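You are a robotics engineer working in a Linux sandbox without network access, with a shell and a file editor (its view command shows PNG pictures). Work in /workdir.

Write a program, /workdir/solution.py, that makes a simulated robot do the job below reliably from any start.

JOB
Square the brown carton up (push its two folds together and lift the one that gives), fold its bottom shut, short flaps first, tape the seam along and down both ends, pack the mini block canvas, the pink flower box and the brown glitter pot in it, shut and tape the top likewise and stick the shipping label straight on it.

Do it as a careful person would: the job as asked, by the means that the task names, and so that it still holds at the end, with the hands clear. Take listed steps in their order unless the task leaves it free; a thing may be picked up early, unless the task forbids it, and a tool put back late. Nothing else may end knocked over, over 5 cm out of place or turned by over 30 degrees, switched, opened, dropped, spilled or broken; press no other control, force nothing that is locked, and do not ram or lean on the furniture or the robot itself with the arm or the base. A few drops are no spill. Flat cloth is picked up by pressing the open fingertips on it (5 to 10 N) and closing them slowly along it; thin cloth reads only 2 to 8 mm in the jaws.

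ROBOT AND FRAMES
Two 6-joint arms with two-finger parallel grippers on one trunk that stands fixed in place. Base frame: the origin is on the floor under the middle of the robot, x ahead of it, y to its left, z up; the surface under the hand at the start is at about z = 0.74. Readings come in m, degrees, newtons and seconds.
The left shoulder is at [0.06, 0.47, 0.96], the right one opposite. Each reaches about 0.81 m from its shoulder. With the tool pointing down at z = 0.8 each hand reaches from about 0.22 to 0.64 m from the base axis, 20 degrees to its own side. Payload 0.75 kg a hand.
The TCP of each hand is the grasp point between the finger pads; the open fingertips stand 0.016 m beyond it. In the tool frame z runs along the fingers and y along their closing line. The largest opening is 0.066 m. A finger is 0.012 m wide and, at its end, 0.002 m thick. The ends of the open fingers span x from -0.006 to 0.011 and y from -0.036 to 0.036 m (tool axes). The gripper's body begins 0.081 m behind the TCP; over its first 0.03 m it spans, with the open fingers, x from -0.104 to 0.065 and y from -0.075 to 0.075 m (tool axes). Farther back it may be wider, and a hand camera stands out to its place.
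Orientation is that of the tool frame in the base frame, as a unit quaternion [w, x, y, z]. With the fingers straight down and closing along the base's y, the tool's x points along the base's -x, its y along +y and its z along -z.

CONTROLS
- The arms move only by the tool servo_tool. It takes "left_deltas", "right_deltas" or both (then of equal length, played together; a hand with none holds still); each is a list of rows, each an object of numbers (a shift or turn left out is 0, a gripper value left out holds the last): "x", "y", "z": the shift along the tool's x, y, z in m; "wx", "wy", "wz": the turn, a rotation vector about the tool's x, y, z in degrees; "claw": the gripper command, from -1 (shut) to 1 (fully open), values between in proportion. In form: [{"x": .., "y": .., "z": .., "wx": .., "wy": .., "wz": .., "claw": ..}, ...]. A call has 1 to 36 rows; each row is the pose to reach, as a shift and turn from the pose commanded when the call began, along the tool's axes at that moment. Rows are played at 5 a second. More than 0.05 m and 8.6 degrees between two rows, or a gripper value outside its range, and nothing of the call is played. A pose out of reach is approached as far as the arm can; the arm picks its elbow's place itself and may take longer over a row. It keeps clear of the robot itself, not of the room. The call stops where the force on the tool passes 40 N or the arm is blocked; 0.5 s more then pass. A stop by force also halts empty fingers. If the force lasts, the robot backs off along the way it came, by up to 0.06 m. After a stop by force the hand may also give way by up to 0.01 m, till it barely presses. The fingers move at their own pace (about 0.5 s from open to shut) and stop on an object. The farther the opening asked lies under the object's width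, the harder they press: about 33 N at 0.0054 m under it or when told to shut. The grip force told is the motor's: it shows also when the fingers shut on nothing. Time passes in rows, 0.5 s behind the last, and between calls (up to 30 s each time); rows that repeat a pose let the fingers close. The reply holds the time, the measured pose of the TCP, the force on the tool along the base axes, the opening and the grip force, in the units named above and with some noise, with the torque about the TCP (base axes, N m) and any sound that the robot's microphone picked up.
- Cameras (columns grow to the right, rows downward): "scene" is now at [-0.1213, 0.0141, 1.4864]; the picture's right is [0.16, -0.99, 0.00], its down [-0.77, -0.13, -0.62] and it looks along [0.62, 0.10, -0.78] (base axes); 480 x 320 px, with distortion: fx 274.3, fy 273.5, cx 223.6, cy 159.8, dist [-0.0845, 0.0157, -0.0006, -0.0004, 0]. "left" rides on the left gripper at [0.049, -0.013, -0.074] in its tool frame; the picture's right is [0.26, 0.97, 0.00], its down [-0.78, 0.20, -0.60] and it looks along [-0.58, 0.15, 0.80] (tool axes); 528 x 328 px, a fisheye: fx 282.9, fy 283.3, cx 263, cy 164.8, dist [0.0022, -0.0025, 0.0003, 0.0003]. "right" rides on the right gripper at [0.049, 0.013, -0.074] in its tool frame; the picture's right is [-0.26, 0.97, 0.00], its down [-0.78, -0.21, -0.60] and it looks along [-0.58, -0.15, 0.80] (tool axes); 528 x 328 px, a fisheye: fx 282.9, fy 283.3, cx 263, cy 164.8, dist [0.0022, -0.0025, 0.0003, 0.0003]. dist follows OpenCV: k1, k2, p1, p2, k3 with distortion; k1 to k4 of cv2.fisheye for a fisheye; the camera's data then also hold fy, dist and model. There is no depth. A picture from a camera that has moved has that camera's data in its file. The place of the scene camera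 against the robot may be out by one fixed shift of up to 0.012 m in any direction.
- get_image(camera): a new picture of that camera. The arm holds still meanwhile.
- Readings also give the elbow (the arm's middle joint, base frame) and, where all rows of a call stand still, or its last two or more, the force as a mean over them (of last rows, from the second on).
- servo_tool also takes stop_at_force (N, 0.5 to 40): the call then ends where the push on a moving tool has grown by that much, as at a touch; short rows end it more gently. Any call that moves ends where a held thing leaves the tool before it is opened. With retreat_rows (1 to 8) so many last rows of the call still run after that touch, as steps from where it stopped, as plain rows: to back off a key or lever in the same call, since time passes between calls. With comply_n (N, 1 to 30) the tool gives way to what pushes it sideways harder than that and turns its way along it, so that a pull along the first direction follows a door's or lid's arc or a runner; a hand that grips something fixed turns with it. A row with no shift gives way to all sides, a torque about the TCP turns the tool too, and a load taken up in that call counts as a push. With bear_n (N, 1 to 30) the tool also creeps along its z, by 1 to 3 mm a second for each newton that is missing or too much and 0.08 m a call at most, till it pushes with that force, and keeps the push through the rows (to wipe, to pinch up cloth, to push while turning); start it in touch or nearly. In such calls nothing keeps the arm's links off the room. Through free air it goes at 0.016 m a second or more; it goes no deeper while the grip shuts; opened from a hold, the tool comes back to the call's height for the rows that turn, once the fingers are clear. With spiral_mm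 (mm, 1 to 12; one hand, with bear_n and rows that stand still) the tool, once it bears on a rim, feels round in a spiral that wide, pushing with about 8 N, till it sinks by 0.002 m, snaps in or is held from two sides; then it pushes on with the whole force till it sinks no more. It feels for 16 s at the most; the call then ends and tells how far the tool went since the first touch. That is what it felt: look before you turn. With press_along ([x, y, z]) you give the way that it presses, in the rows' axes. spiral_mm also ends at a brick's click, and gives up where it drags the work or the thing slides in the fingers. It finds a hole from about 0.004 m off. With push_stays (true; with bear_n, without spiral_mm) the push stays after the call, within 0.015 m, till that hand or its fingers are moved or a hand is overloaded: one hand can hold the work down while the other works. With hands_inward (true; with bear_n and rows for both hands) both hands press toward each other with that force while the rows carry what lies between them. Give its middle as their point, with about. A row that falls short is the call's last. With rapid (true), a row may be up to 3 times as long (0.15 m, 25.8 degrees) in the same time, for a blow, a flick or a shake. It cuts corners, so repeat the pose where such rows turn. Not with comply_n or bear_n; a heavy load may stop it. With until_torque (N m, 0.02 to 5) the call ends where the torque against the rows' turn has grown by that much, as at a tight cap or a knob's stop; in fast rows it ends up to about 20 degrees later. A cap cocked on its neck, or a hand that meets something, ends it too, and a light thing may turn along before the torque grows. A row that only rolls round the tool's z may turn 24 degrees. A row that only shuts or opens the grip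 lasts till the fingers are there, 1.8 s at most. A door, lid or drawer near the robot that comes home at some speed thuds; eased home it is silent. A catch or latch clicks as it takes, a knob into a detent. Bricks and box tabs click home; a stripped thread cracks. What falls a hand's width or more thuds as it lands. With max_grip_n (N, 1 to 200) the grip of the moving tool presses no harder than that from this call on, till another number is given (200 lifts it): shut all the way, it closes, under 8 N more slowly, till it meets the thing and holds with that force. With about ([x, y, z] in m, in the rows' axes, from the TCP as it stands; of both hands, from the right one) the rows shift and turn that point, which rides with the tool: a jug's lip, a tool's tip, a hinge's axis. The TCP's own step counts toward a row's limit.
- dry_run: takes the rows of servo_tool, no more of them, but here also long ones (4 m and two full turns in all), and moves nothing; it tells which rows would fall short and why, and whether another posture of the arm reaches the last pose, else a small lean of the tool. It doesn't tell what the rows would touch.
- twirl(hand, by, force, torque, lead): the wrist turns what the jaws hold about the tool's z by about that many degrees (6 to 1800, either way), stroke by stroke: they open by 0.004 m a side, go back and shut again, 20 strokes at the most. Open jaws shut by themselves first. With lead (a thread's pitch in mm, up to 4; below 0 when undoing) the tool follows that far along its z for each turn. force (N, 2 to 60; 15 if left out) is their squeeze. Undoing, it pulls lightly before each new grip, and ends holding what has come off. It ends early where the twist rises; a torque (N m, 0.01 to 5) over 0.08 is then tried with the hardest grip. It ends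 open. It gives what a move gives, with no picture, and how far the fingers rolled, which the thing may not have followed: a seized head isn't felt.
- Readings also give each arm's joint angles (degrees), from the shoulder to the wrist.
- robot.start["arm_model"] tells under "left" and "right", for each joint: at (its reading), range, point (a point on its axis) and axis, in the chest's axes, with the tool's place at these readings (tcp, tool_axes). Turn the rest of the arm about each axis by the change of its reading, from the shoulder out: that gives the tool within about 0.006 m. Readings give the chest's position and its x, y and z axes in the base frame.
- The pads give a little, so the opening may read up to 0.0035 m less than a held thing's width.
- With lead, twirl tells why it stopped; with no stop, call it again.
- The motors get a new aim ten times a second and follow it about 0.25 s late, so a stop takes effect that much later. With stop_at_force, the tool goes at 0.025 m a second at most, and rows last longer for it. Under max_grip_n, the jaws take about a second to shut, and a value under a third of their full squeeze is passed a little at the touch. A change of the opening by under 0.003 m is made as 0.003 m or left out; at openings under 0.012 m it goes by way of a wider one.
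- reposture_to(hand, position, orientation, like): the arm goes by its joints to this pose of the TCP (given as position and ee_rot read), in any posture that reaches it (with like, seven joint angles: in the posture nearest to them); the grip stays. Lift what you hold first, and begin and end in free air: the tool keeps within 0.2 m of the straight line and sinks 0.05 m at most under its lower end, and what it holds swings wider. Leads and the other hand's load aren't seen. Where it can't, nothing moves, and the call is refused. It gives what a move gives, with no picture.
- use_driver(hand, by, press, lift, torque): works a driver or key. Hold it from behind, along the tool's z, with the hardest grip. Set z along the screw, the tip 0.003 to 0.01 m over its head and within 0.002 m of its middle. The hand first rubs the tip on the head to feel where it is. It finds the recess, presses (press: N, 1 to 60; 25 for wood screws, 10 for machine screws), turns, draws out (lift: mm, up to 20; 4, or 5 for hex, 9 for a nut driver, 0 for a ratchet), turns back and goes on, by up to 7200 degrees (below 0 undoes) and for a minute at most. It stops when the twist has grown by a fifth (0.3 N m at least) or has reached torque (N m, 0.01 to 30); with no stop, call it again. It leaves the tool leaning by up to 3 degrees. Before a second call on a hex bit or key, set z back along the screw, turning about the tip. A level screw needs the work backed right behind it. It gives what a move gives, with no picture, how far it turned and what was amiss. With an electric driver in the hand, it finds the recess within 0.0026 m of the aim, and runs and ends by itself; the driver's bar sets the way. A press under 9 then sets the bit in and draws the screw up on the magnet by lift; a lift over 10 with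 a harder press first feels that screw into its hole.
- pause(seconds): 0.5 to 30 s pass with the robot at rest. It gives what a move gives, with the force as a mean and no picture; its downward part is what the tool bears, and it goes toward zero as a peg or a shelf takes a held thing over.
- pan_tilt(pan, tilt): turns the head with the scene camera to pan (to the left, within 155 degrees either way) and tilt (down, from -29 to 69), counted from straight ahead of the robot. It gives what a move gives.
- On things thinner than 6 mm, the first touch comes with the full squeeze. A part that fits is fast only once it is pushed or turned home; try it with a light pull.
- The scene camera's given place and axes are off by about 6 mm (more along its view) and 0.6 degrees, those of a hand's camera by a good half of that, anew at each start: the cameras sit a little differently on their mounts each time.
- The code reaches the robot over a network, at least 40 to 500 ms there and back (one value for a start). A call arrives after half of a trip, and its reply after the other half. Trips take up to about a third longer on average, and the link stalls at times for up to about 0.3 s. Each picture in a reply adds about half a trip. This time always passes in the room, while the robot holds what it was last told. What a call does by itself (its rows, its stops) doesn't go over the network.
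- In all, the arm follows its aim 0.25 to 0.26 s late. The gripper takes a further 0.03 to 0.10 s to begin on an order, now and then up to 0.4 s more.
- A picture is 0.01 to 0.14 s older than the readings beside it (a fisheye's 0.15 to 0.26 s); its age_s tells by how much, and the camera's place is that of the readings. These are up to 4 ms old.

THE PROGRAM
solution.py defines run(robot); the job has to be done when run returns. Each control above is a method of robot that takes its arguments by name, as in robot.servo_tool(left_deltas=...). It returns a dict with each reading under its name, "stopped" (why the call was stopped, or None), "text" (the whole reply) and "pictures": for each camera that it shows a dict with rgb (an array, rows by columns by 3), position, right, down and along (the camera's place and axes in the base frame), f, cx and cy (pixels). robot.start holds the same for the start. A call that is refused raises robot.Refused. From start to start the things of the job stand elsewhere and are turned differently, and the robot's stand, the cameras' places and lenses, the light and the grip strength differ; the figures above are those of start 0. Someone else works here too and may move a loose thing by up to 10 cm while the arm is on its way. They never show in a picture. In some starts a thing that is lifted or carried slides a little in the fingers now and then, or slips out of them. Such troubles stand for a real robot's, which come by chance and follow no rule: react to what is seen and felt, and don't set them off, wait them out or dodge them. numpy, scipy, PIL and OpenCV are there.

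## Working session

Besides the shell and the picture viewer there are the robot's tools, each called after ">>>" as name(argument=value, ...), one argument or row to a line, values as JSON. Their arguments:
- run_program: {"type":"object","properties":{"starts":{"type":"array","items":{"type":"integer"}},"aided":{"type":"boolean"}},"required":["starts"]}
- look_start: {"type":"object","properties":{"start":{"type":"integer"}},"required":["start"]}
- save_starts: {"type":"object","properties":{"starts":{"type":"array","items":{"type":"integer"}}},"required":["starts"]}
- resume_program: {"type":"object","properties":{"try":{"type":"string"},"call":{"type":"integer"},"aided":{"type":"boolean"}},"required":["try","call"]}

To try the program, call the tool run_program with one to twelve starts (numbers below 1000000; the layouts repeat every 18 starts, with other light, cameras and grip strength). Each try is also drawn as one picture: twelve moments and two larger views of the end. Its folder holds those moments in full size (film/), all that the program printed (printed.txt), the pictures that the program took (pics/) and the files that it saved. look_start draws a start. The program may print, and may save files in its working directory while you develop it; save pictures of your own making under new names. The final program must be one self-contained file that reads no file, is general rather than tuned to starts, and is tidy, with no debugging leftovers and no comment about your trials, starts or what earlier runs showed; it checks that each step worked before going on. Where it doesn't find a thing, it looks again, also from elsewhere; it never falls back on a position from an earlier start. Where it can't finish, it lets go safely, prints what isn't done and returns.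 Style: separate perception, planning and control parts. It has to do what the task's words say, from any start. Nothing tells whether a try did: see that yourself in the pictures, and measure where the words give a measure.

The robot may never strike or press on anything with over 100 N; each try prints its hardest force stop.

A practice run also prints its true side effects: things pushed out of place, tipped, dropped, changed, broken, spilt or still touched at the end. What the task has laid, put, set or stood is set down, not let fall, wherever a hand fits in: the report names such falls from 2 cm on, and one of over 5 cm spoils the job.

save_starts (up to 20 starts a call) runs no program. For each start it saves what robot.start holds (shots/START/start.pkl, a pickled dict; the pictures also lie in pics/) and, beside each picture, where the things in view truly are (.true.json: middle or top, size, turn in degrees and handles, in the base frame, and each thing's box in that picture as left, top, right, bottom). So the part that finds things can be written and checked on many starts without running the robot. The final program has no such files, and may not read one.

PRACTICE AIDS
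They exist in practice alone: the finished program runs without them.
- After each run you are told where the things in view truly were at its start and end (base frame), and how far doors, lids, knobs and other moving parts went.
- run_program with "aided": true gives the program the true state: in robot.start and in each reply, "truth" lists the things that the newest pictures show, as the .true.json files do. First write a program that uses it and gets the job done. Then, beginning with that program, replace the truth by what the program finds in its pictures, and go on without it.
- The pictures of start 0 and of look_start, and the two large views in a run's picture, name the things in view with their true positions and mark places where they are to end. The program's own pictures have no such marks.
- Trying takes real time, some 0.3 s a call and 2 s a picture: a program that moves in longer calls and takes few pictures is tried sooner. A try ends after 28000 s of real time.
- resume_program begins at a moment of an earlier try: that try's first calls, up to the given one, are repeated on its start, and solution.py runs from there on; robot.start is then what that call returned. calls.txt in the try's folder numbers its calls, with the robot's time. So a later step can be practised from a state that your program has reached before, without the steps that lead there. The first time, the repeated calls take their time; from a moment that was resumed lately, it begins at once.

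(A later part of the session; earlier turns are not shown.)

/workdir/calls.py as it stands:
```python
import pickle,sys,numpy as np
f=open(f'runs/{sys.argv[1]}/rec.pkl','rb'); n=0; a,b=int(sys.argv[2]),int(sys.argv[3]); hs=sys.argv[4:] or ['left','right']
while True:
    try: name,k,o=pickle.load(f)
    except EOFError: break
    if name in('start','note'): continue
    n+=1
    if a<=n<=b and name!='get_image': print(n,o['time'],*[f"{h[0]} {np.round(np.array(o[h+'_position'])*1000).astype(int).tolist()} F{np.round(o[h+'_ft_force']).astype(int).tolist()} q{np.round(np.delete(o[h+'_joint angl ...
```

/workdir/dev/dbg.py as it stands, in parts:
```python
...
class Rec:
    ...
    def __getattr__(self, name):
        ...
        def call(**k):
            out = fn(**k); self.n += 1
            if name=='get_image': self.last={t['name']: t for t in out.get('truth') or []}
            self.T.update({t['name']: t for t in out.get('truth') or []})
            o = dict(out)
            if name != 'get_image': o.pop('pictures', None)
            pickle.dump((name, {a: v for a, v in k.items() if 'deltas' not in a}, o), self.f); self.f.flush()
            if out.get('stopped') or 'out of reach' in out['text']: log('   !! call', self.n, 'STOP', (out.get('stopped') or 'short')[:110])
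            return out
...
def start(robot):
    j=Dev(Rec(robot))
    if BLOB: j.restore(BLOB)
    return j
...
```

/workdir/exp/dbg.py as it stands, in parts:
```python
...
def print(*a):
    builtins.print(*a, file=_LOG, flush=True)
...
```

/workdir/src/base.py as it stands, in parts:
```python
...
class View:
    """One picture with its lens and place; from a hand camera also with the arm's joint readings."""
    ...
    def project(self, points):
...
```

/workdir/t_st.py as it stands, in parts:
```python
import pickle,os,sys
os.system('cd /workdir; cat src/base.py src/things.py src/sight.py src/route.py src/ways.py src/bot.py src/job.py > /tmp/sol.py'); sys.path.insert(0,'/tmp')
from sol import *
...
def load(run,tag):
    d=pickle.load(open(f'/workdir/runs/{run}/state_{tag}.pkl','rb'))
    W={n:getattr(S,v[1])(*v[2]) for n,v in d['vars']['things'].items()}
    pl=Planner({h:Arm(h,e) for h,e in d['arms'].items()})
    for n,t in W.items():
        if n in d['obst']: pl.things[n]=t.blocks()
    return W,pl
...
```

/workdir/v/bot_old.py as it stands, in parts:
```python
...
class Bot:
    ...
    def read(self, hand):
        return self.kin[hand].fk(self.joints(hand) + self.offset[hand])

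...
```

>>> run_program(
  starts=[0,2,3,4],
  aided=true,
)

```text
start 0: the program ran to its end; ended at 1159 s after 585 calls; force stops 0; side effects: none; picture: runs/105_start0/film.png
truly, at the start (base frame, m): brown carton middle [0.422, -0.118, 0.742], turned -86.0 degrees; mini block canvas middle [0.333, 0.07, 0.757], turned -72.0 degrees; brown carton inside top [0.373, -0.122, 0.823], turned -86.0 degrees; pink flower box middle [0.364, 0.203, 0.757], turned -141.0 degrees; brown glitter pot middle [0.497, 0.037, 0.76], turned -92.0 degrees; shipping label middle [0.49, 0.184, 0.815], turned -94.0 degrees; label feeder middle [0.516, 0.182, 0.777], turned -94.0 degrees; brown carton back bottom flap middle [0.339, -0.285, 0.751], turned to 0.0 degrees (shut 90.0, open 0.0); brown carton left bottom flap middle [0.328, -0.095, 0.748], turned to 0.0 degrees (shut 90.0, open 0.0); brown carton back wall middle [0.435, -0.278, 0.751], turned to 178.0 degrees (shut 90.0, open 0.0); brown carton left wall middle [0.42, -0.088, 0.748], turned to 2.0 degrees (shut 90.0, open 0.0); brown carton front bottom flap middle [0.326, -0.125, 0.742], turned to 0.0 degrees (shut 90.0, open 0.0); brown carton back top flap middle [0.531, -0.27, 0.751], turned to 0.0 degrees (shut 90.0, open 0.0); brown carton left top flap middle [0.512, -0.081, 0.748], turned to 0.0 degrees (shut 90.0, open 0.0); brown carton front top flap middle [0.518, -0.111, 0.742], turned to 0.0 degrees (shut 90.0, open 0.0); carton leaflet middle [0.728, -0.132, 0.873], turned -94.0 degrees
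truly, at the end (base frame, m): brown carton middle [0.447, -0.123, 0.797], turned -73.0 degrees; shipping label middle [0.338, -0.151, 0.855], turned -161.0 degrees; label feeder middle [0.516, 0.182, 0.777], turned -94.0 degrees; brown carton right top flap middle [0.39, -0.219, 0.845], turned to 96.1 degrees (shut 90.0, open 0.0); brown carton right wall middle [0.403, -0.257, 0.797], turned to 87.6 degrees (shut 90.0, open 0.0); red tape gun middle [0.537, -0.465, 0.769], turned -9.0 degrees; brown carton back top flap middle [0.332, -0.165, 0.853], turned to 90.4 degrees (shut 90.0, open 0.0); brown carton left wall middle [0.337, -0.043, 0.797], turned to 87.6 degrees (shut 90.0, open 0.0); brown carton back wall middle [0.293, -0.177, 0.797], turned to 92.4 degrees (shut 90.0, open 0.0); brown carton left top flap middle [0.35, -0.081, 0.846], turned to 94.5 degrees (shut 90.0, open 0.0); brown carton front top flap middle [0.408, -0.135, 0.853], turned to 90.4 degrees (shut 90.0, open 0.0)
truly, parts that move: brown carton back bottom flap turns from 90 (shut) to 0 (open) degrees: 0 at the start, -1.5 to 90.5 on the way, 90 at the end; brown carton left bottom flap turns from 90 (shut) to 0 (open) degrees: 0 at the start, 0 to 167.7 on the way, 89.8 at the end; brown carton back wall turns from 90 (shut) to 0 (open) degrees: 178 at the start, 45 to 178 on the way, 92.4 at the end; brown carton left wall turns from 90 (shut) to 0 (open) degrees: 2 at the start, 2 to 135 on the way, 87.6 at the end; brown carton front bottom flap turns from 90 (shut) to 0 (open) degrees: 0 at the start, -0.5 to 90.5 on the way, 90 at the end; brown carton back top flap turns from 90 (shut) to 0 (open) degrees: 0 at the start, -0.4 to 90.5 on the way, 90.4 at the end; brown carton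 left top flap turns from 90 (shut) to 0 (open) degrees: 0 at the start, 0 to 164.6 on the way, 94.5 at the end; brown carton front top flap turns from 90 (shut) to 0 (open) degrees: 0 at the start, -1.2 to 90.4 on the way, 90.4 at the end

start 2: the program ran to its end; ended at 1137 s after 591 calls; force stops 0; side effects: none; picture: runs/105_start2/film.png
truly, at the start (base frame, m): brown carton middle [0.442, -0.074, 0.742], turned -91.0 degrees; mini block canvas middle [0.443, 0.182, 0.757], turned -56.0 degrees; brown carton inside top [0.392, -0.073, 0.823], turned -91.0 degrees; pink flower box middle [0.431, 0.28, 0.757], turned 92.0 degrees; brown glitter pot middle [0.541, 0.116, 0.76], turned 159.0 degrees; shipping label middle [0.549, 0.256, 0.815], turned -94.0 degrees; brown carton left bottom flap middle [0.35, -0.042, 0.748], turned to 0.0 degrees (shut 90.0, open 0.0); brown carton front bottom flap middle [0.346, -0.072, 0.742], turned to 0.0 degrees (shut 90.0, open 0.0); brown carton left wall middle [0.442, -0.044, 0.748], turned to 2.0 degrees (shut 90.0, open 0.0); brown carton back bottom flap middle [0.342, -0.232, 0.751], turned to 0.0 degrees (shut 90.0, open 0.0); brown carton back wall middle [0.439, -0.234, 0.751], turned to 178.0 degrees (shut 90.0, open 0.0); brown carton left top flap middle [0.535, -0.046, 0.748], turned to 0.0 degrees (shut 90.0, open 0.0); brown carton front top flap middle [0.538, -0.076, 0.742], turned to 0.0 degrees (shut 90.0, open 0.0); brown carton back top flap middle [0.535, -0.236, 0.751], turned to 0.0 degrees (shut 90.0, open 0.0); label feeder middle [0.575, 0.254, 0.777], turned -94.0 degrees; carton leaflet middle [0.715, -0.061, 0.873], turned -95.0 degrees
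truly, at the end (base frame, m): brown carton middle [0.446, -0.116, 0.797], turned -71.0 degrees; shipping label middle [0.337, -0.152, 0.855], turned -161.0 degrees; brown carton right top flap middle [0.391, -0.214, 0.844], turned to 97.1 degrees (shut 90.0, open 0.0); brown carton right wall middle [0.405, -0.252, 0.797], turned to 87.6 degrees (shut 90.0, open 0.0); red tape gun middle [0.538, -0.428, 0.769], turned 1.0 degrees; label feeder middle [0.575, 0.254, 0.777], turned -94.0 degrees; brown carton back top flap middle [0.332, -0.162, 0.853], turned to 90.4 degrees (shut 90.0, open 0.0); brown carton back wall middle [0.293, -0.175, 0.797], turned to 92.4 degrees (shut 90.0, open 0.0); brown carton left wall middle [0.333, -0.04, 0.797], turned to 87.6 degrees (shut 90.0, open 0.0); brown carton right bottom flap middle [0.391, -0.214, 0.745], turned to 89.7 degrees (shut 90.0, open 0.0); brown carton left top flap middle [0.348, -0.078, 0.845], turned to 95.9 degrees (shut 90.0, open 0.0); brown carton front top flap middle [0.407, -0.13, 0.853], turned to 90.4 degrees (shut 90.0, open 0.0)
truly, parts that move: brown carton left bottom flap turns from 90 (shut) to 0 (open) degrees: 0 at the start, 0 to 171.8 on the way, 89.8 at the end; brown carton front bottom flap turns from 90 (shut) to 0 (open) degrees: 0 at the start, -0.7 to 90.5 on the way, 90.1 at the end; brown carton left wall turns from 90 (shut) to 0 (open) degrees: 2 at the start, 2 to 135 on the way, 87.6 at the end; brown carton back bottom flap turns from 90 (shut) to 0 (open) degrees: 0 at the start, -1.4 to 90.5 on the way, 90 at the end; brown carton back wall turns from 90 (shut) to 0 (open) degrees: 178 at the start, 45 to 178 on the way, 92.4 at the end; brown carton left top flap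 turns from 90 (shut) to 0 (open) degrees: 0 at the start, 0 to 160.7 on the way, 95.9 at the end; brown carton front top flap turns from 90 (shut) to 0 (open) degrees: 0 at the start, -1.6 to 90.4 on the way, 90.4 at the end; brown carton back top flap turns from 90 (shut) to 0 (open) degrees: 0 at the start, -0.8 to 90.5 on the way, 90.4 at the end

start 3: the program ran to its end; ended at 1470 s after 673 calls; force stops 0; side effects: none; picture: runs/105_start3/film.png
truly, at the start (base frame, m): brown carton middle [0.385, -0.14, 0.742], turned -90.0 degrees; mini block canvas middle [0.3, 0.05, 0.757], turned -87.0 degrees; brown carton inside top [0.335, -0.14, 0.823], turned -90.0 degrees; pink flower box middle [0.321, 0.221, 0.757], turned 178.0 degrees; brown glitter pot middle [0.404, 0.107, 0.76], turned -8.0 degrees; shipping label middle [0.495, 0.125, 0.815], turned -90.0 degrees; label feeder middle [0.521, 0.125, 0.777], turned -90.0 degrees; brown carton left bottom flap middle [0.293, -0.11, 0.748], turned to 0.0 degrees (shut 90.0, open 0.0); brown carton front bottom flap middle [0.289, -0.14, 0.742], turned to 0.0 degrees (shut 90.0, open 0.0); brown carton left wall middle [0.385, -0.11, 0.748], turned to 2.0 degrees (shut 90.0, open 0.0); brown carton back bottom flap middle [0.289, -0.3, 0.751], turned to 0.0 degrees (shut 90.0, open 0.0); brown carton back wall middle [0.385, -0.3, 0.751], turned to 178.0 degrees (shut 90.0, open 0.0); brown carton left top flap middle [0.477, -0.11, 0.748], turned to 0.0 degrees (shut 90.0, open 0.0); brown carton front top flap middle [0.481, -0.14, 0.742], turned to 0.0 degrees (shut 90.0, open 0.0); brown carton back top flap middle [0.481, -0.3, 0.751], turned to 0.0 degrees (shut 90.0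, open 0.0)
truly, at the end (base frame, m): brown carton middle [0.437, -0.117, 0.797], turned -72.0 degrees; shipping label middle [0.334, -0.148, 0.855], turned -160.0 degrees; red tape gun middle [0.42, -0.56, 0.769], turned 9.0 degrees; brown carton right top flap middle [0.382, -0.214, 0.846], turned to 94.5 degrees (shut 90.0, open 0.0); brown carton right wall middle [0.396, -0.252, 0.797], turned to 87.6 degrees (shut 90.0, open 0.0); label feeder middle [0.521, 0.125, 0.777], turned -90.0 degrees; brown carton back top flap middle [0.323, -0.162, 0.853], turned to 90.4 degrees (shut 90.0, open 0.0); brown carton back wall middle [0.284, -0.175, 0.797], turned to 92.4 degrees (shut 90.0, open 0.0); brown carton left wall middle [0.326, -0.04, 0.797], turned to 87.6 degrees (shut 90.0, open 0.0); brown carton left top flap middle [0.34, -0.078, 0.846], turned to 94.5 degrees (shut 90.0, open 0.0); brown carton front top flap middle [0.399, -0.13, 0.853], turned to 90.4 degrees (shut 90.0, open 0.0)
truly, parts that move: brown carton left bottom flap turns from 90 (shut) to 0 (open) degrees: 0 at the start, 0 to 163.2 on the way, 89.8 at the end; brown carton front bottom flap turns from 90 (shut) to 0 (open) degrees: 0 at the start, -0.5 to 90.4 on the way, 90.1 at the end; brown carton left wall turns from 90 (shut) to 0 (open) degrees: 2 at the start, 2 to 135 on the way, 87.6 at the end; brown carton back bottom flap turns from 90 (shut) to 0 (open) degrees: 0 at the start, -1.5 to 90.4 on the way, 90 at the end; brown carton back wall turns from 90 (shut) to 0 (open) degrees: 178 at the start, 45 to 178 on the way, 92.4 at the end; brown carton left top flap turns from 90 (shut) to 0 (open) degrees: 0 at the start, 0 to 163.2 on the way, 94.5 at the end;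 brown carton front top flap turns from 90 (shut) to 0 (open) degrees: 0 at the start, -0.5 to 90.4 on the way, 90.4 at the end; brown carton back top flap turns from 90 (shut) to 0 (open) degrees: 0 at the start, -0.2 to 90.4 on the way, 90.4 at the end

start 4: the program ran to its end; ended at 331 s after 185 calls; force stops 1, the hardest at 40 N; side effects: none; picture: runs/105_start4/film.png
truly, at the start (base frame, m): brown carton middle [0.485, -0.19, 0.742], turned -90.0 degrees; mini block canvas middle [0.368, -0.006, 0.757], turned -172.0 degrees; brown carton inside top [0.435, -0.19, 0.823], turned -90.0 degrees; pink flower box middle [0.5, 0.171, 0.757], turned -3.0 degrees; brown glitter pot middle [0.449, -0.041, 0.76], turned 13.0 degrees; shipping label middle [0.595, 0.075, 0.815], turned -90.0 degrees; brown carton back bottom flap middle [0.389, -0.35, 0.751], turned to 0.0 degrees (shut 90.0, open 0.0); brown carton back wall middle [0.485, -0.35, 0.751], turned to 178.0 degrees (shut 90.0, open 0.0); brown carton front bottom flap middle [0.389, -0.19, 0.742], turned to 0.0 degrees (shut 90.0, open 0.0); brown carton left bottom flap middle [0.393, -0.16, 0.748], turned to 0.0 degrees (shut 90.0, open 0.0); brown carton left wall middle [0.485, -0.16, 0.748], turned to 2.0 degrees (shut 90.0, open 0.0); brown carton back top flap middle [0.581, -0.35, 0.751], turned to 0.0 degrees (shut 90.0, open 0.0); brown carton front top flap middle [0.581, -0.19, 0.742], turned to 0.0 degrees (shut 90.0, open 0.0); brown carton left top flap middle [0.577, -0.16, 0.748], turned to 0.0 degrees (shut 90.0, open 0.0); label feeder middle [0.621, 0.075, 0.777], turned -90.0 degrees; red tape gun middle [0.514, -0.611, 0.769], turned 10.0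 degrees
truly, at the end (base frame, m): brown carton middle [0.49, -0.181, 0.742], turned -93.0 degrees; mini block canvas middle [0.322, 0.373, 0.757], turned -81.0 degrees; brown carton inside top [0.441, -0.178, 0.823], turned -93.0 degrees; pink flower box middle [0.514, 0.161, 0.757], turned -6.0 degrees; brown glitter pot middle [0.387, 0.379, 0.76], turned 0.0 degrees; shipping label middle [0.595, 0.075, 0.815], turned -90.0 degrees; brown carton right bottom flap middle [0.388, -0.366, 0.746], turned to 0.6 degrees (shut 90.0, open 0.0); brown carton back bottom flap middle [0.386, -0.336, 0.753], turned to -0.7 degrees (shut 90.0, open 0.0); red tape gun middle [0.514, -0.611, 0.769], turned 10.0 degrees; brown carton back wall middle [0.482, -0.341, 0.753], turned to 177.4 degrees (shut 90.0, open 0.0); brown carton back top flap middle [0.578, -0.346, 0.753], turned to -0.7 degrees (shut 90.0, open 0.0); brown carton front bottom flap middle [0.394, -0.176, 0.742], turned to 0.9 degrees (shut 90.0, open 0.0); label feeder middle [0.621, 0.075, 0.777], turned -90.0 degrees
truly, parts that move: brown carton back bottom flap turns from 90 (shut) to 0 (open) degrees: 0 at the start, -0.7 to 0 on the way, -0.7 at the end; brown carton back wall turns from 90 (shut) to 0 (open) degrees: 178 at the start, 154 to 178 on the way, 177.4 at the end; brown carton front bottom flap turns from 90 (shut) to 0 (open) degrees: 0 at the start, 0 to 0.9 on the way, 0.9 at the end; brown carton left bottom flap turns from 90 (shut) to 0 (open) degrees: 0 at the start, -0.5 to 0 on the way, -0.5 at the end; brown carton left wall turns from 90 (shut) to 0 (open) degrees: 2 at the start, 2 to 26 on the way, 15.3 at the end; brown carton back top flap turns from 90 (shut) to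 0 (open) degrees: 0 at the start, -0.7 to 0 on the way, -0.7 at the end; brown carton front top flap turns from 90 (shut) to 0 (open) degrees: 0 at the start, 0 to 0.6 on the way, 0.6 at the end; brown carton left top flap turns from 90 (shut) to 0 (open) degrees: 0 at the start, -0.7 to 0 on the way, -0.4 at the end
trouble: a hand was stopped (stopped in row 8 (left hand): the force 
trouble: a hand was stopped (stopped in row 12 (right hand): the arm 
trouble: the brown carton keeps moving
GAVE UP square
```

```bash
cd /workdir; for r in 105_start0 105_start3; do echo $r; grep -E "== tape|TP|is_taped|tape \[|snap|rip" runs/$r/log.txt | sed 's/  */ /g; s/\. / /g; s/\.\]/]/g; s/0\.0/.0/g; s/roll \[[^]]*\] ->//; s/|d|[0-9]*//; s/[bf]tf=..//g' | awk '/== tape/{print;on=0;next} /TP round/{on=1} on{print}' | cut -c1-100; done; grep -hE "TROUBLE|is_taped" runs/105_start[023]/log.txt | cut -c1-120
```

```text
105_start0
== tape t=385 n=199
 TP round box [ 384 -200 876] yaw114.5 up[-0 0] roller [133 2 -18] tilt32  
 TP box [ 384 -200 876] yaw114.5 up[-0 0] roller [129 5 -19] tilt28  
  [124 1 -14] [-4 -1 -2] rip
 TP box [ 384 -200 876] yaw114.5 up[-0 0] roller [131 -0 -26] tilt32  
  [120 2 -31] [-3 5 1] rip
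 TP box [ 384 -200 876] yaw114.5 up[-0 0] roller [132 -4 -47] tilt32  
 TP box [ 384 -200 876] yaw114.5 up[-0 0] roller [131 -2 -65] tilt32  
  [108 5 -41] [ 0 24 -7] snap
 tape [68 64 63 63 63 63 62 62 63 62 63]
 tape [83 77 54 43 39 37 36 35 33 0 0 -1]
 tape [84 80 61 60 60 60 61 58 49 -2 -1 0]
 is_taped True
== tape2 t=957 n=493
 TP round box [ 388 -199 797] yaw112.4 up[0 0] roller [136 4 -16] tilt32    ltf=95 rtf=96 
 TP box [ 388 -199 797] yaw112.4 up[0 0] roller [130 6 -17] tilt29    ltf=95 rtf=96 
  [125 0 -9] [ -4 -13 -2] rip
 TP box [ 388 -199 797] yaw112.4 up[0 0] roller [130 6 -17] tilt30    ltf=95 rtf=96 
  [124 1 -32] [-4 -1 0] rip
 TP box [ 388 -199 797] yaw112.4 up[0 0] roller [132 5 -42] tilt30    ltf=95 rtf=96 
  [124 1 -52] [-3 7 0] rip, snap, rip
 TP box [ 388 -199 797] yaw112.4 up[0 0] roller [131 5 -61] tilt30    ltf=95 rtf=96 
  [-118 2 60] [ 8 8 -1] snap
 tape [64 64 64 63 62 62 62 60 62 61 63]
 tape [70 67 54 39 36 33 31 30 30 26 25 24]
 tape [78 76 54 49 44 41 41 42 38 34 33 34]
 is_taped True
105_start3
== tape t=573 n=272
 TP round box [ 378 -194 876] yaw114.6 up[ 0 -0] roller [142 9 -15] tilt32  
 TP box [ 378 -194 876] yaw114.6 up[ 0 -0] roller [133 11 -18] tilt28  
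  [116 2 -8] [ -3 -20 -5] rip
 TP box [ 379 -195 876] yaw114.6 up[ 0 -0] roller [130 10 -21] tilt30  
  [115 3 -26] [-2 6 1] rip
 TP box [ 379 -195 876] yaw114.6 up[ 0 -0] roller [129 9 -40] tilt30  
  [116 4 -47] [-2 5 1] rip
 TP box [ 379 -195 876] yaw114.6 up[ 0 -0] roller [130 10 -60] tilt30  
  [102 4 -36] [-0 26 -5] snap
 tape [69 65 64 65 63 63 63 63 62 63 63]
 tape [75 72 68 55 40 36 38 38 38 1 -1 -1]
 tape [73 73 71 46 45 46 48 47 7 0 -1 -1]
 is_taped True
== tape2 t=1223 n=566
 TP round box [ 382 -195 797] yaw112.8 up[0 0] roller [147 -2 -17] tilt33    ltf=95 rtf=95 
 TP box [ 382 -195 797] yaw112.8 up[0 0] roller [139 -1 -18] tilt29    ltf=95 rtf=95 
  [119 -0 -9] [ -3 -19 -2] rip
 TP box [ 382 -195 797] yaw112.8 up[0 0] roller [132 0 -20] tilt30    ltf=95 rtf=95 
  [117 0 -27] [-4 6 1] rip
 TP box [ 382 -195 797] yaw112.8 up[0 0] roller [132 -6 -41] tilt31    ltf=95 rtf=95 
  [116 -0 -49] [-1 -3 -1] rip, snap, rip
 TP box [ 382 -195 797] yaw112.8 up[0 0] roller [132 -7 -64] tilt31    ltf=95 rtf=95 
  [-118 2 59] [ 7 10 -1] snap
 tape [63 64 63 64 63 63 61 61 62 62 62]
 tape [62 59 58 33 31 29 29 27 26 26 24 23]
 tape [65 65 65 41 41 40 40 40 39 36 36 33]
 is_taped True
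   is_taped True
   is_taped True
   is_taped True
   is_taped True
   is_taped True
   is_taped True
```

View /workdir/runs/105_start0/film.png

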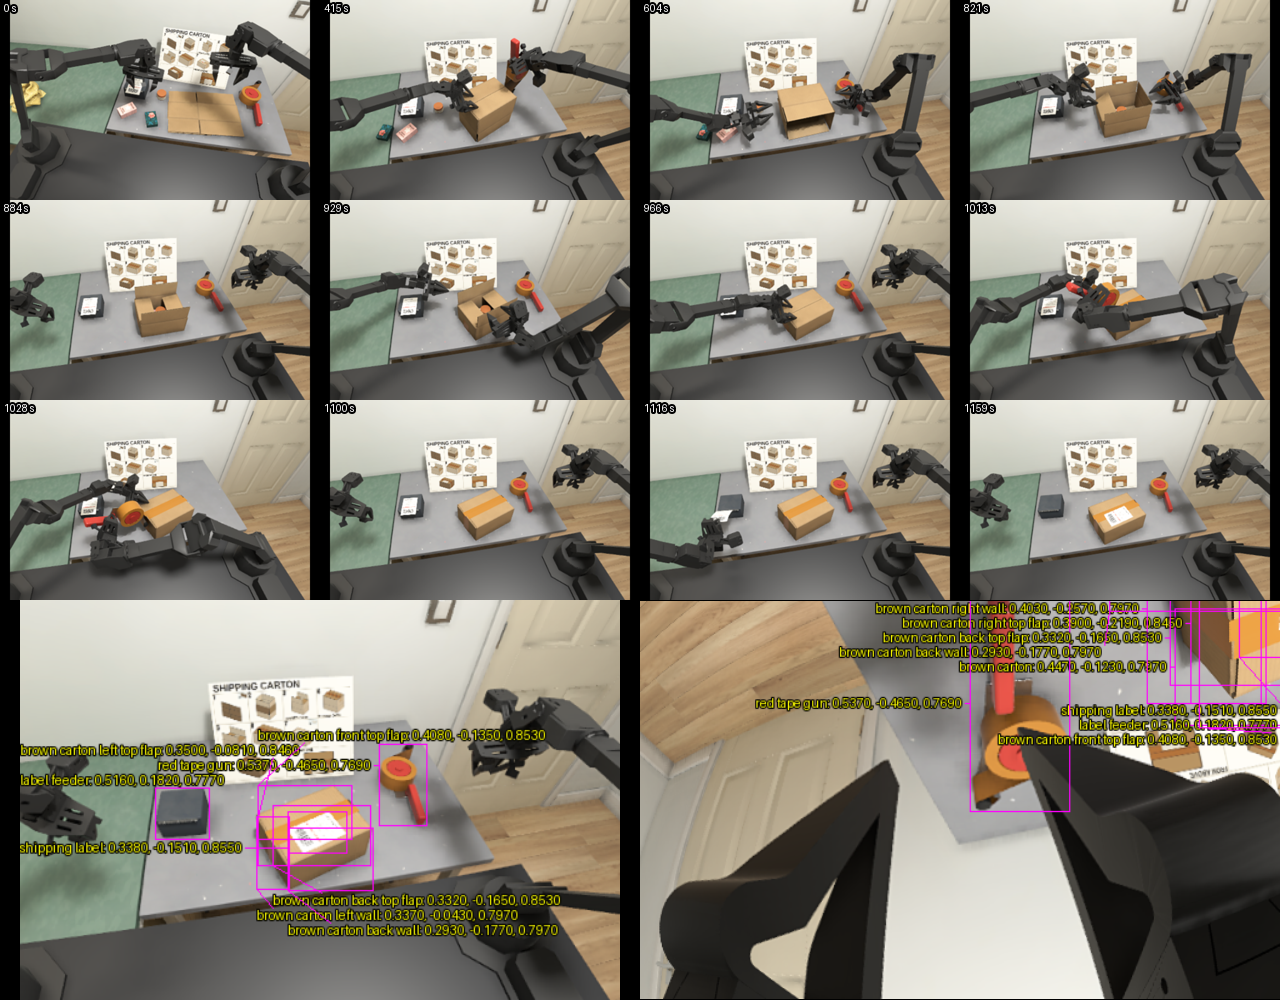

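```bash
cd /workdir && awk '/== take_label/,0' runs/105_start0/log.txt | cut -c1-90; cut -c1-125 runs/105_start4/log.txt | sed 's/  */ /g' | grep -v "see n=.* \(canvas\|er box\|er pot\) " | awk '/== square/,0'
```

```text
== take_label t=1100 n=558
   see n=559 carton [ 0.383 -0.194] 112 s0.90 err[-5.  5.  2.] -1 tilt0 btf=90 bw=92 ftf=9
   see n=560  label [0.488 0.188] -4 s0.82 err[-2.  4.  0.] 0
   see n=562  label [0.489 0.188] -4 s0.81 err[-1.  4.  0.] -0
== stick_label t=1116 n=567
   see n=568 carton [ 0.383 -0.194] 112 s0.90 err[-5.  5.  2.] -0 tilt0 btf=90 bw=92 ftf=9
   see n=571 carton [ 0.384 -0.196] 112 s0.51 err[-4.  3.  2.] -1 tilt0 btf=90 bw=92 ftf=9
   see n=584 carton [ 0.365 -0.144] 108 s0.68 err[-5.  6.  2.] -0 tilt0 btf=90 bw=92 ftf=9
   see n=585  label [ 0.333 -0.146] 108 s0.84 err[-5.  5.  3.] -1
== end t=1159 n=585
== square t=91 n=47
 see n=48 carton [ 0.483 -0.266] 90 s0.90 err[-2. 4. 0.] 0
 see n=54 canvas* [ 0.363 -0.001] -82 s0.66 err[-5. 5. 0.] 0
 see n=64 carton [ 0.483 -0.266] 90 s0.90 err[-2. 4. 0.] 0
 see n=70 er pot* [ 0.444 -0.036] 0 s0.85 err[-5. 5. 0.] 0
 see n=80 carton [ 0.483 -0.265] 90 s0.92 err[-2. 5. 0.] 0
 choose 1.0 [0] 0s
 see n=84 carton [ 0.483 -0.265] 90 s0.92 err[-2. 5. 0.] 0
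 see n=86 carton [ 0.483 -0.265] 90 s0.83 err[-2. 5. 0.] 0
 see n=91 carton [ 0.434 -0.241] 86 s0.84 err[-1. 4. 0.] 1
 see n=92 carton [ 0.434 -0.241] 86 s0.84 err[-1. 4. 0.] 1
 choose 1.0 [0.035, array([ 0.4 , -0.06, 0.74])] 0s
 see n=96 carton [ 0.434 -0.241] 86 s0.84 err[-1. 4. 0.] 1
 see n=99 carton [ 0.434 -0.242] 86 s0.77 err[-1. 4. 0.] 1
 !! call 117 STOP stopped in row 8 (left hand): the force on the tool passed its limit at 40 N (the readings are from after
 recognised n=121 back [ 0.486 -0.388] 97 a1 err[ 74. -32. -153.] 10 tilt21 bw=164 lw=16
TROUBLE n=121 t=228 a hand was stopped (stopped in row 8 (left hand): the force on the tool passed its limit at 40 N (the rea
 recovered n=121
 choose 1.0 [0] 0s
 see n=122 carton [ 0.488 -0.388] 97 s0.56 err[ 76. -31. -155.] 10 tilt21 bw=164 lw=16
 see n=124 carton [ 0.483 -0.245] 102 s0.62 err[ 14. -48. -6.] -5 tilt39 bw=176
 see n=126 carton [ 0.468 -0.194] 102 s0.84 err[-0. 2. 3.] 1 tilt32 bw=176
 see n=128 carton [ 0.468 -0.194] 101 s0.83 err[-0. 2. 3.] 0 tilt32 bw=176
 see n=133 carton [ 0.484 -0.351] 97 s0.87 err[-1. 8. 0.] 0
 see n=134 carton [ 0.484 -0.35 ] 97 s0.87 err[-1. 8. 0.] 0
 choose 1.0 [0] 0s
 see n=138 carton [ 0.484 -0.35 ] 97 s0.87 err[-1. 8. 0.] 0
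 see n=140 carton [ 0.484 -0.35 ] 97 s0.78 err[-1. 8. 0.] 0
 see n=145 carton [ 0.416 -0.236] 98 s0.76 err[-3. 5. 0.] 1
 see n=146 carton [ 0.416 -0.236] 98 s0.76 err[-3. 4. 0.] 1
 choose 1.0 [0, array([ 0.4 , -0.06, 0.74])] 0s
 see n=150 carton [ 0.416 -0.236] 98 s0.76 err[-3. 4. 0.] 1
 see n=153 carton [ 0.416 -0.236] 98 s0.70 err[-3. 4. 0.] 1
 !! call 170 STOP stopped in row 12 (right hand): the arm was blocked (hand on something outside); the commanded pose is no
 recognised n=175 back [ 0.351 -0.3 ] 89 a96 err[-20. 45. -63.] 1 tilt20 bw=165 lw=15
TROUBLE n=175 t=314 a hand was stopped (stopped in row 12 (right hand): the arm was blocked (hand on something outside); the 
 recovered n=175
 choose 1.0 [0] 0s
 see n=176 carton [ 0.351 -0.296] 88 s0.57 err[-19. 50. -64.] -0 tilt20 bw=165 lw=15
 see n=178 carton [ 0.35 -0.201] 91 s0.52 err[ 10. -84. -28.] -6 tilt2 bw=165 lw=15
 see n=180 carton [ 0.349 -0.11 ] 91 s0.54 err[ 21. -84. -30.] -9 tilt2 bw=165 lw=15
 see n=182 carton [0.349 0.008] 91 s0.54 err[ 22. -58. -30.] -9 tilt2 bw=165 lw=15
 see n=184 carton [0.32 0.157] 98 s0.56 err[ -9. -29. -28.] -2 tilt1 bw=165 lw=15
TROUBLE n=184 t=326 the brown carton keeps moving
 recovered n=185
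GAVE UP the brown carton keeps moving
```

View /workdir/runs/105_start4/film.png

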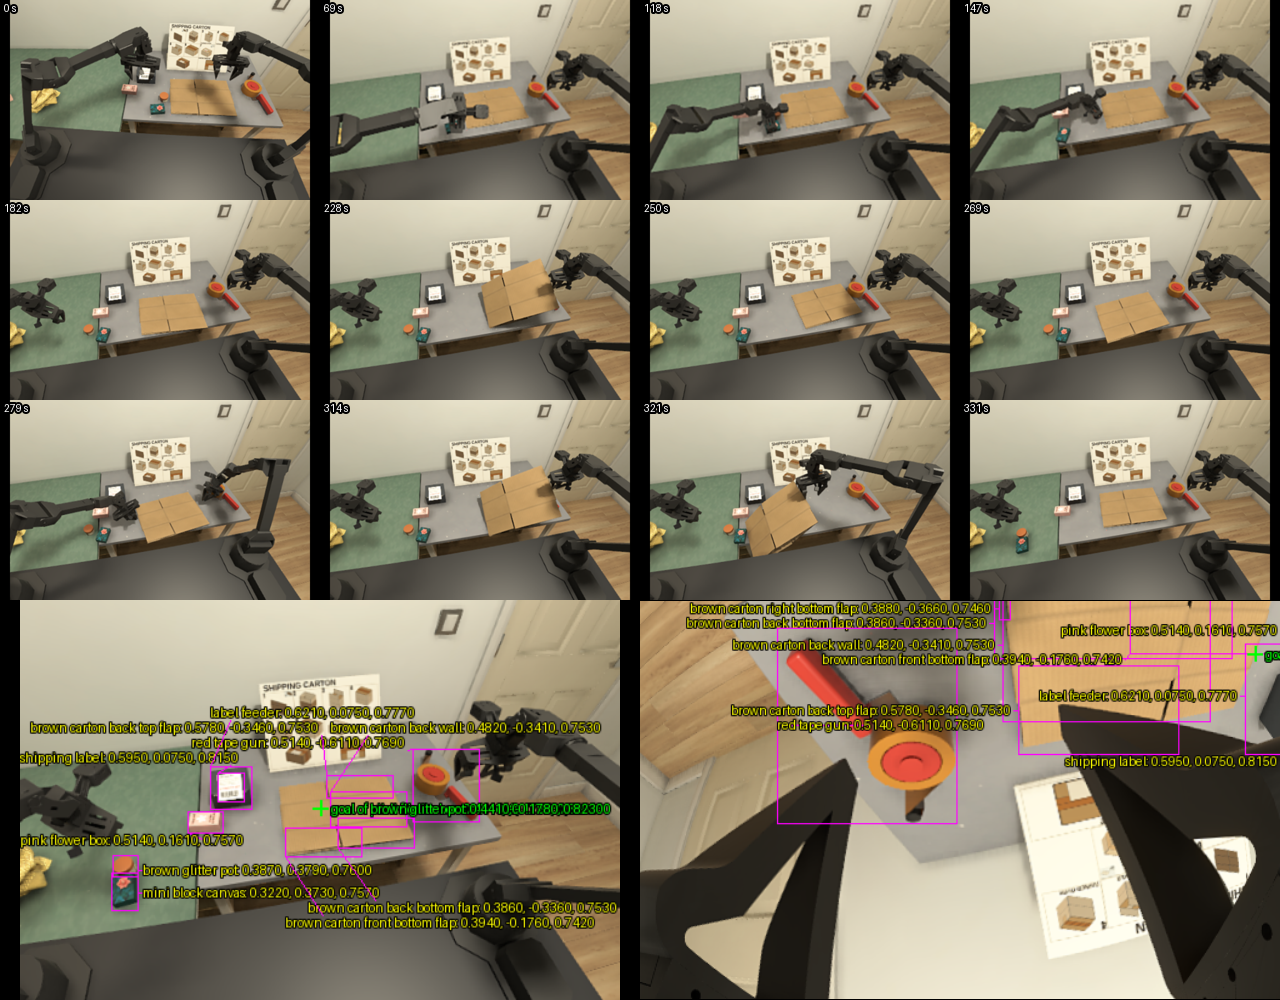

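```bash
cd /workdir && python3 calls.py 105_start4 113 119 | cut -c1-150; python3 calls.py 105_start4 166 171 | cut -c1-150;  grep -A3 "choose.*array" runs/105_start[023]/log.txt | grep -E "choose|carton" | tail -3 | cut -c1-110; grep -hE "sure|recognised.* back" runs/105_start[023]/log.txt | grep -v "Bf=4\|tf=4" | cut -c1-90; python3 - <<'E'
import pickle,numpy as np
np.set_printoptions(precision=1,suppress=True)
for s in (0,2,3,4):
    d=pickle.load(open(f'/workdir/runs/105_start{s}/state_square.pkl','rb')); print(s,[d['arms'][h][:6] for h in d['arms']])
E
```

```text
113 210.2 l [428 -37 759] F[-10 11 11] q[47 57 63 35 42 26] g6 r [381 -457 756] F[-4 1 8] q[-15 27 126 46 42 -52] g14 
114 211.4 l [428 -37 759] F[-9 12 11] q[47 57 63 35 42 26] g6 r [381 -457 756] F[-8 0 15] q[-15 27 126 46 42 -52] g13 
115 213.1 l [429 -41 760] F[-13 15 7] q[47 58 61 34 42 28] g5 r [383 -450 757] F[2 -3 -2] q[-14 27 126 46 41 -51] g14 
116 217.2 l [433 -44 762] F[-13 32 4] q[47 58 59 33 43 28] g3 r [379 -445 786] F[5 -19 -5] q[-13 22 127 44 45 -46] g12 
117 219.7 l [428 -39 760] F[-5 6 2] q[47 58 60 32 43 30] g5 r [384 -428 831] F[2 -3 1] q[-10 14 126 39 50 -37] g14 stopped in row 8 (left
118 221.9 l [428 -23 841] F[1 -1 -7] q[46 47 65 30 49 32] g6 r [384 -428 831] F[2 -2 2] q[-10 14 126 39 50 -37] g14 
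119 225.2 l [307 290 999] F[7 -6 1] q[38 -22 126 -3 54 19] g6 r [384 -428 831] F[2 -1 1] q[-10 14 126 39 50 -37] g14 
166 296.0 l [401 -33 759] F[-10 14 15] q[51 50 76 34 28 39] g6 r [445 -454 760] F[-3 1 4] q[-12 35 107 35 53 -46] g19 
167 297.2 l [401 -33 759] F[-11 14 14] q[51 50 76 34 28 39] g6 r [445 -455 758] F[-6 0 6] q[-12 35 107 35 53 -46] g19 
168 298.5 l [401 -33 759] F[-10 14 14] q[51 50 76 34 28 39] g6 r [445 -455 757] F[-13 0 13] q[-12 35 107 35 53 -47] g18 
169 300.1 l [403 -39 759] F[-10 15 7] q[51 52 73 31 30 42] g6 r [447 -449 758] F[10 -3 -5] q[-11 35 108 36 52 -46] g19 
170 303.2 l [410 -41 760] F[-4 5 1] q[51 52 73 30 29 41] g6 r [442 -450 766] F[-3 -1 4] q[-11 34 108 36 54 -46] g19 stopped in row 12 (rig
171 305.4 l [405 -25 840] F[0 0 -8] q[50 41 77 26 35 47] g6 r [442 -449 766] F[-3 -1 4] q[-11 34 108 36 54 -46] g19 
runs/105_start3/log.txt:   choose -0.21 [0.035, array([ 0.4 , -0.06,  0.74])] 1s
runs/105_start3/log.txt-   see n=149 carton [ 0.389 -0.223] 90 s0.91 err[ 4. -3.  0.] -0
runs/105_start3/log.txt-   see n=152 carton [ 0.389 -0.224] 90 s0.85 err[ 4. -4.  0.] -0
   sure 0.38  bw=146 lw=34 rw=34
   recognised n=101 back [ 0.402 -0.183] 91 a79 err[-2.  8. -0.] -0 tilt3 bw=102 lw=78 rw=
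   !! call 147 STOP stopped in row 7 (right hand): the held thing left the tool; the comma
   !! call 149 STOP stopped in row 2 (right hand): the held thing left the tool; the comma
   !! call 150 STOP stopped in row 2 (right hand): the held thing left the tool; the comma
   !! call 158 STOP stopped in row 7 (right hand): the held thing left the tool; the comma
   !! call 160 STOP stopped in row 2 (right hand): the held thing left the tool; the comma
   !! call 161 STOP stopped in row 1 (right hand): the held thing left the tool; the comma
   !! call 443 STOP stopped in row 7 (right hand): the held thing left the tool; the comma
   !! call 445 STOP stopped in row 3 (right hand): the held thing left the tool; the comma
   !! call 446 STOP stopped in row 2 (right hand): the held thing left the tool; the comma
   !! call 454 STOP stopped in row 7 (right hand): the held thing left the tool; the comma
   sure 0.43  bw=147 lw=33 rw=33
   recognised n=106 back [ 0.399 -0.191] 90 a78 err[ 1.  1. -1.] -1 tilt3 bw=101 lw=79 rw=
   !! call 154 STOP stopped in row 7 (right hand): the held thing left the tool; the comma
   !! call 156 STOP stopped in row 3 (right hand): the held thing left the tool; the comma
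   !! call 165 STOP stopped in row 3 (right hand): the held thing left the tool; the comma
   !! call 447 STOP stopped in row 7 (right hand): the held thing left the tool; the comma
   !! call 449 STOP stopped in row 3 (right hand): the held thing left the tool; the comma
   !! call 457 STOP stopped in row 7 (right hand): the held thing left the tool; the comma
   sure 0.40  bw=147 lw=33 rw=33
   recognised n=177 back [ 0.401 -0.188] 89 a80 err[ 4. -2. -2.] -1 tilt4 bw=100 rw=80
   !! call 224 STOP stopped in row 7 (right hand): the held thing left the tool; the comma
   !! call 233 STOP stopped in row 7 (right hand): the held thing left the tool; the comma
   !! call 516 STOP stopped in row 7 (right hand): the held thing left the tool; the comma
   !! call 518 STOP stopped in row 4 (right hand): the held thing left the tool; the comma
   !! call 526 STOP stopped in row 7 (right hand): the held thing left the tool; the comma
   !! call 527 STOP stopped in row 1 (right hand): the held thing left the tool; the comma
0 [array([ 1.6,  0.3,  0.3, -5.9, -0.1, -0.2]), array([ 0.7,  0.4, -1. , -1.5,  2.2,  4.6])]
2 [array([ 1.3,  0.1, -0.2, -2.5, -1.7,  4.7]), array([-0.5,  0. ,  0.3,  0.6, -0.1, -1.4])]
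3 [array([ 0.2, -0.3,  0.2,  1.4, -3.3,  2. ]), array([-0.7, -0.2,  0.5,  1.2, -0.5, -0. ])]
4 [array([ 0.7, -0.3,  0.2, -2.7,  1.7, -3.4]), array([ 0.6, -0.2, -0.4,  0.6,  1.7,  3. ])]
```

```bash
cd /workdir && for p in "0 93 94" "2 98 99" "3 169 170"; do set -- $p; python3 calls.py 105_start$1 $(($2-4)) $(($3-2)) | sed 's/ q\[[^]]*\]//g' | cut -c1-110; echo; done; sed -n '/^class Flat/,/^class Item/p' src/things.py | grep -v '^$' | head -120
```

```text
89 160.9 l [428 15 766] F[-8 10 12] g6 r [446 -415 759] F[-12 -1 13] g14 
90 162.3 l [431 10 766] F[-11 11 7] g6 r [446 -408 759] F[4 -2 -4] g14 
91 166.1 l [433 8 768] F[-6 21 4] g4 r [442 -404 787] F[7 -18 -6] g12 
92 168.4 l [431 8 781] F[13 -4 -10] g5 r [443 -386 833] F[0 -9 -6] g13 

94 150.8 l [416 99 759] F[-11 11 14] g6 r [388 -325 758] F[-11 -5 20] g13 
95 152.2 l [418 94 760] F[-12 12 11] g6 r [389 -316 758] F[-2 -2 -4] g14 
96 156.0 l [419 92 759] F[-7 22 5] g4 r [390 -312 788] F[8 -15 -8] g12 
97 158.2 l [419 91 772] F[13 0 -11] g5 r [390 -297 832] F[-1 -7 -7] g13 

165 322.1 l [349 -8 751] F[-12 16 15] g5 r [349 -431 757] F[-10 -2 18] g12 
166 323.8 l [352 -15 750] F[-9 13 6] g5 r [351 -424 758] F[3 -4 -3] g13 
167 327.9 l [358 -16 752] F[-9 29 3] g2 r [348 -420 786] F[6 -18 -7] g11 
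168 330.4 l [357 -17 765] F[11 -5 -11] g3 r [349 -406 830] F[-1 -10 -4] g12 

class Flat(Placed):
    """The flat carton, by the middle of its outline on the table; its x axis points to the left fold."""
    FOLD, CREASE, HIGH, LOW = (LENGTH + WIDTH) / 2, (LENGTH - WIDTH) / 2, 0.0128, 0.0073
    colour, angle = "card", 0.0
    @property
    def fold(self):
        return self.at((self.FOLD, 0, 0))
    def nudged(self, x):
        return Flat(*super().nudged(x))
    def solids(self):
        def sheet(near, far, half, heights):
            return self.at([(x, y, z) for x, top in zip((near, far), heights) for y in (-half, half) for z in (top - BOARD, top)])
        wall, flap, legs = self.FOLD + 0.0005, self.FOLD - 0.0026, LEGS + 0.0008
        level, sloping = (self.HIGH, self.HIGH), (self.HIGH, self.LOW)
        return [sheet(-flap, self.CREASE, legs, level), sheet(-wall, self.CREASE, LONG_HINGE, level),
                sheet(self.CREASE, flap, legs - BOARD, sloping), sheet(self.CREASE, wall, SHORT_HINGE, sloping),
                sheet(-self.CREASE, flap, legs, (BOARD, BOARD))]
    def creases(self):
        """The ends of the lines that show on its upper side."""
        lines = [((self.CREASE, -0.13, self.HIGH - 0.0005), (self.CREASE, 0.13, self.HIGH - 0.0005))]
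        for s in (1, -1):
            lines.append(((-self.FOLD, s * LONG_HINGE, self.HIGH), (self.CREASE, s * LONG_HINGE, self.HIGH)))
            lines.append(((self.CREASE, s * SHORT_HINGE, self.HIGH), (self.FOLD, s * SHORT_HINGE, self.LOW)))
        return self.at(lines)
    def blocks(self):
        return [Block.spanning((-self.FOLD, -LEGS, 0), (self.FOLD, LEGS, self.HIGH)).placed(self.p, self.R)]
def tilted(flat, degrees):
    """The flat carton with its right fold raised, if it does not give."""
    R, carton = rot(heading(flat.yaw + 90), degrees), Carton.opened(flat.fold, flat.yaw, 2)
    return carton._replace(p=flat.fold + R @ (carton.p - flat.fold), axes=R @ carton.axes)
class Item(namedtuple("Item", "p yaw name")):
```

```bash
cd /workdir && python3 - <<'E'
import pickle,numpy as np,cv2
exec(open('src/base.py').read())
ims=[]
for s in range(18):
    d=pickle.load(open(f'shots/{s}/start.pkl','rb')); v=View(d['pictures']['scene'])
    xs=np.arange(.8,.15,-.005); ys=np.arange(.55,-.5,-.005)
    P=np.array([[(x,y,.74) for y in ys] for x in xs]); uv=v.project(P).astype(np.float32)
    im=cv2.remap(v.rgb,uv[...,0],uv[...,1],cv2.INTER_LINEAR)
    f=lambda x,y:(int((.55-y)/.005),int((.8-x)/.005))
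    cv2.rectangle(im,f(.50,.36),f(.30,.08),(255,0,0),1); cv2.putText(im,str(s),(2,14),0,.5,(0,0,255),1)
    ims.append(im)
cv2.imwrite('v/a.png',np.vstack([np.hstack(ims[i:i+6]) for i in (0,6,12)])[...,::-1])
E
```

```text
(no output)
```

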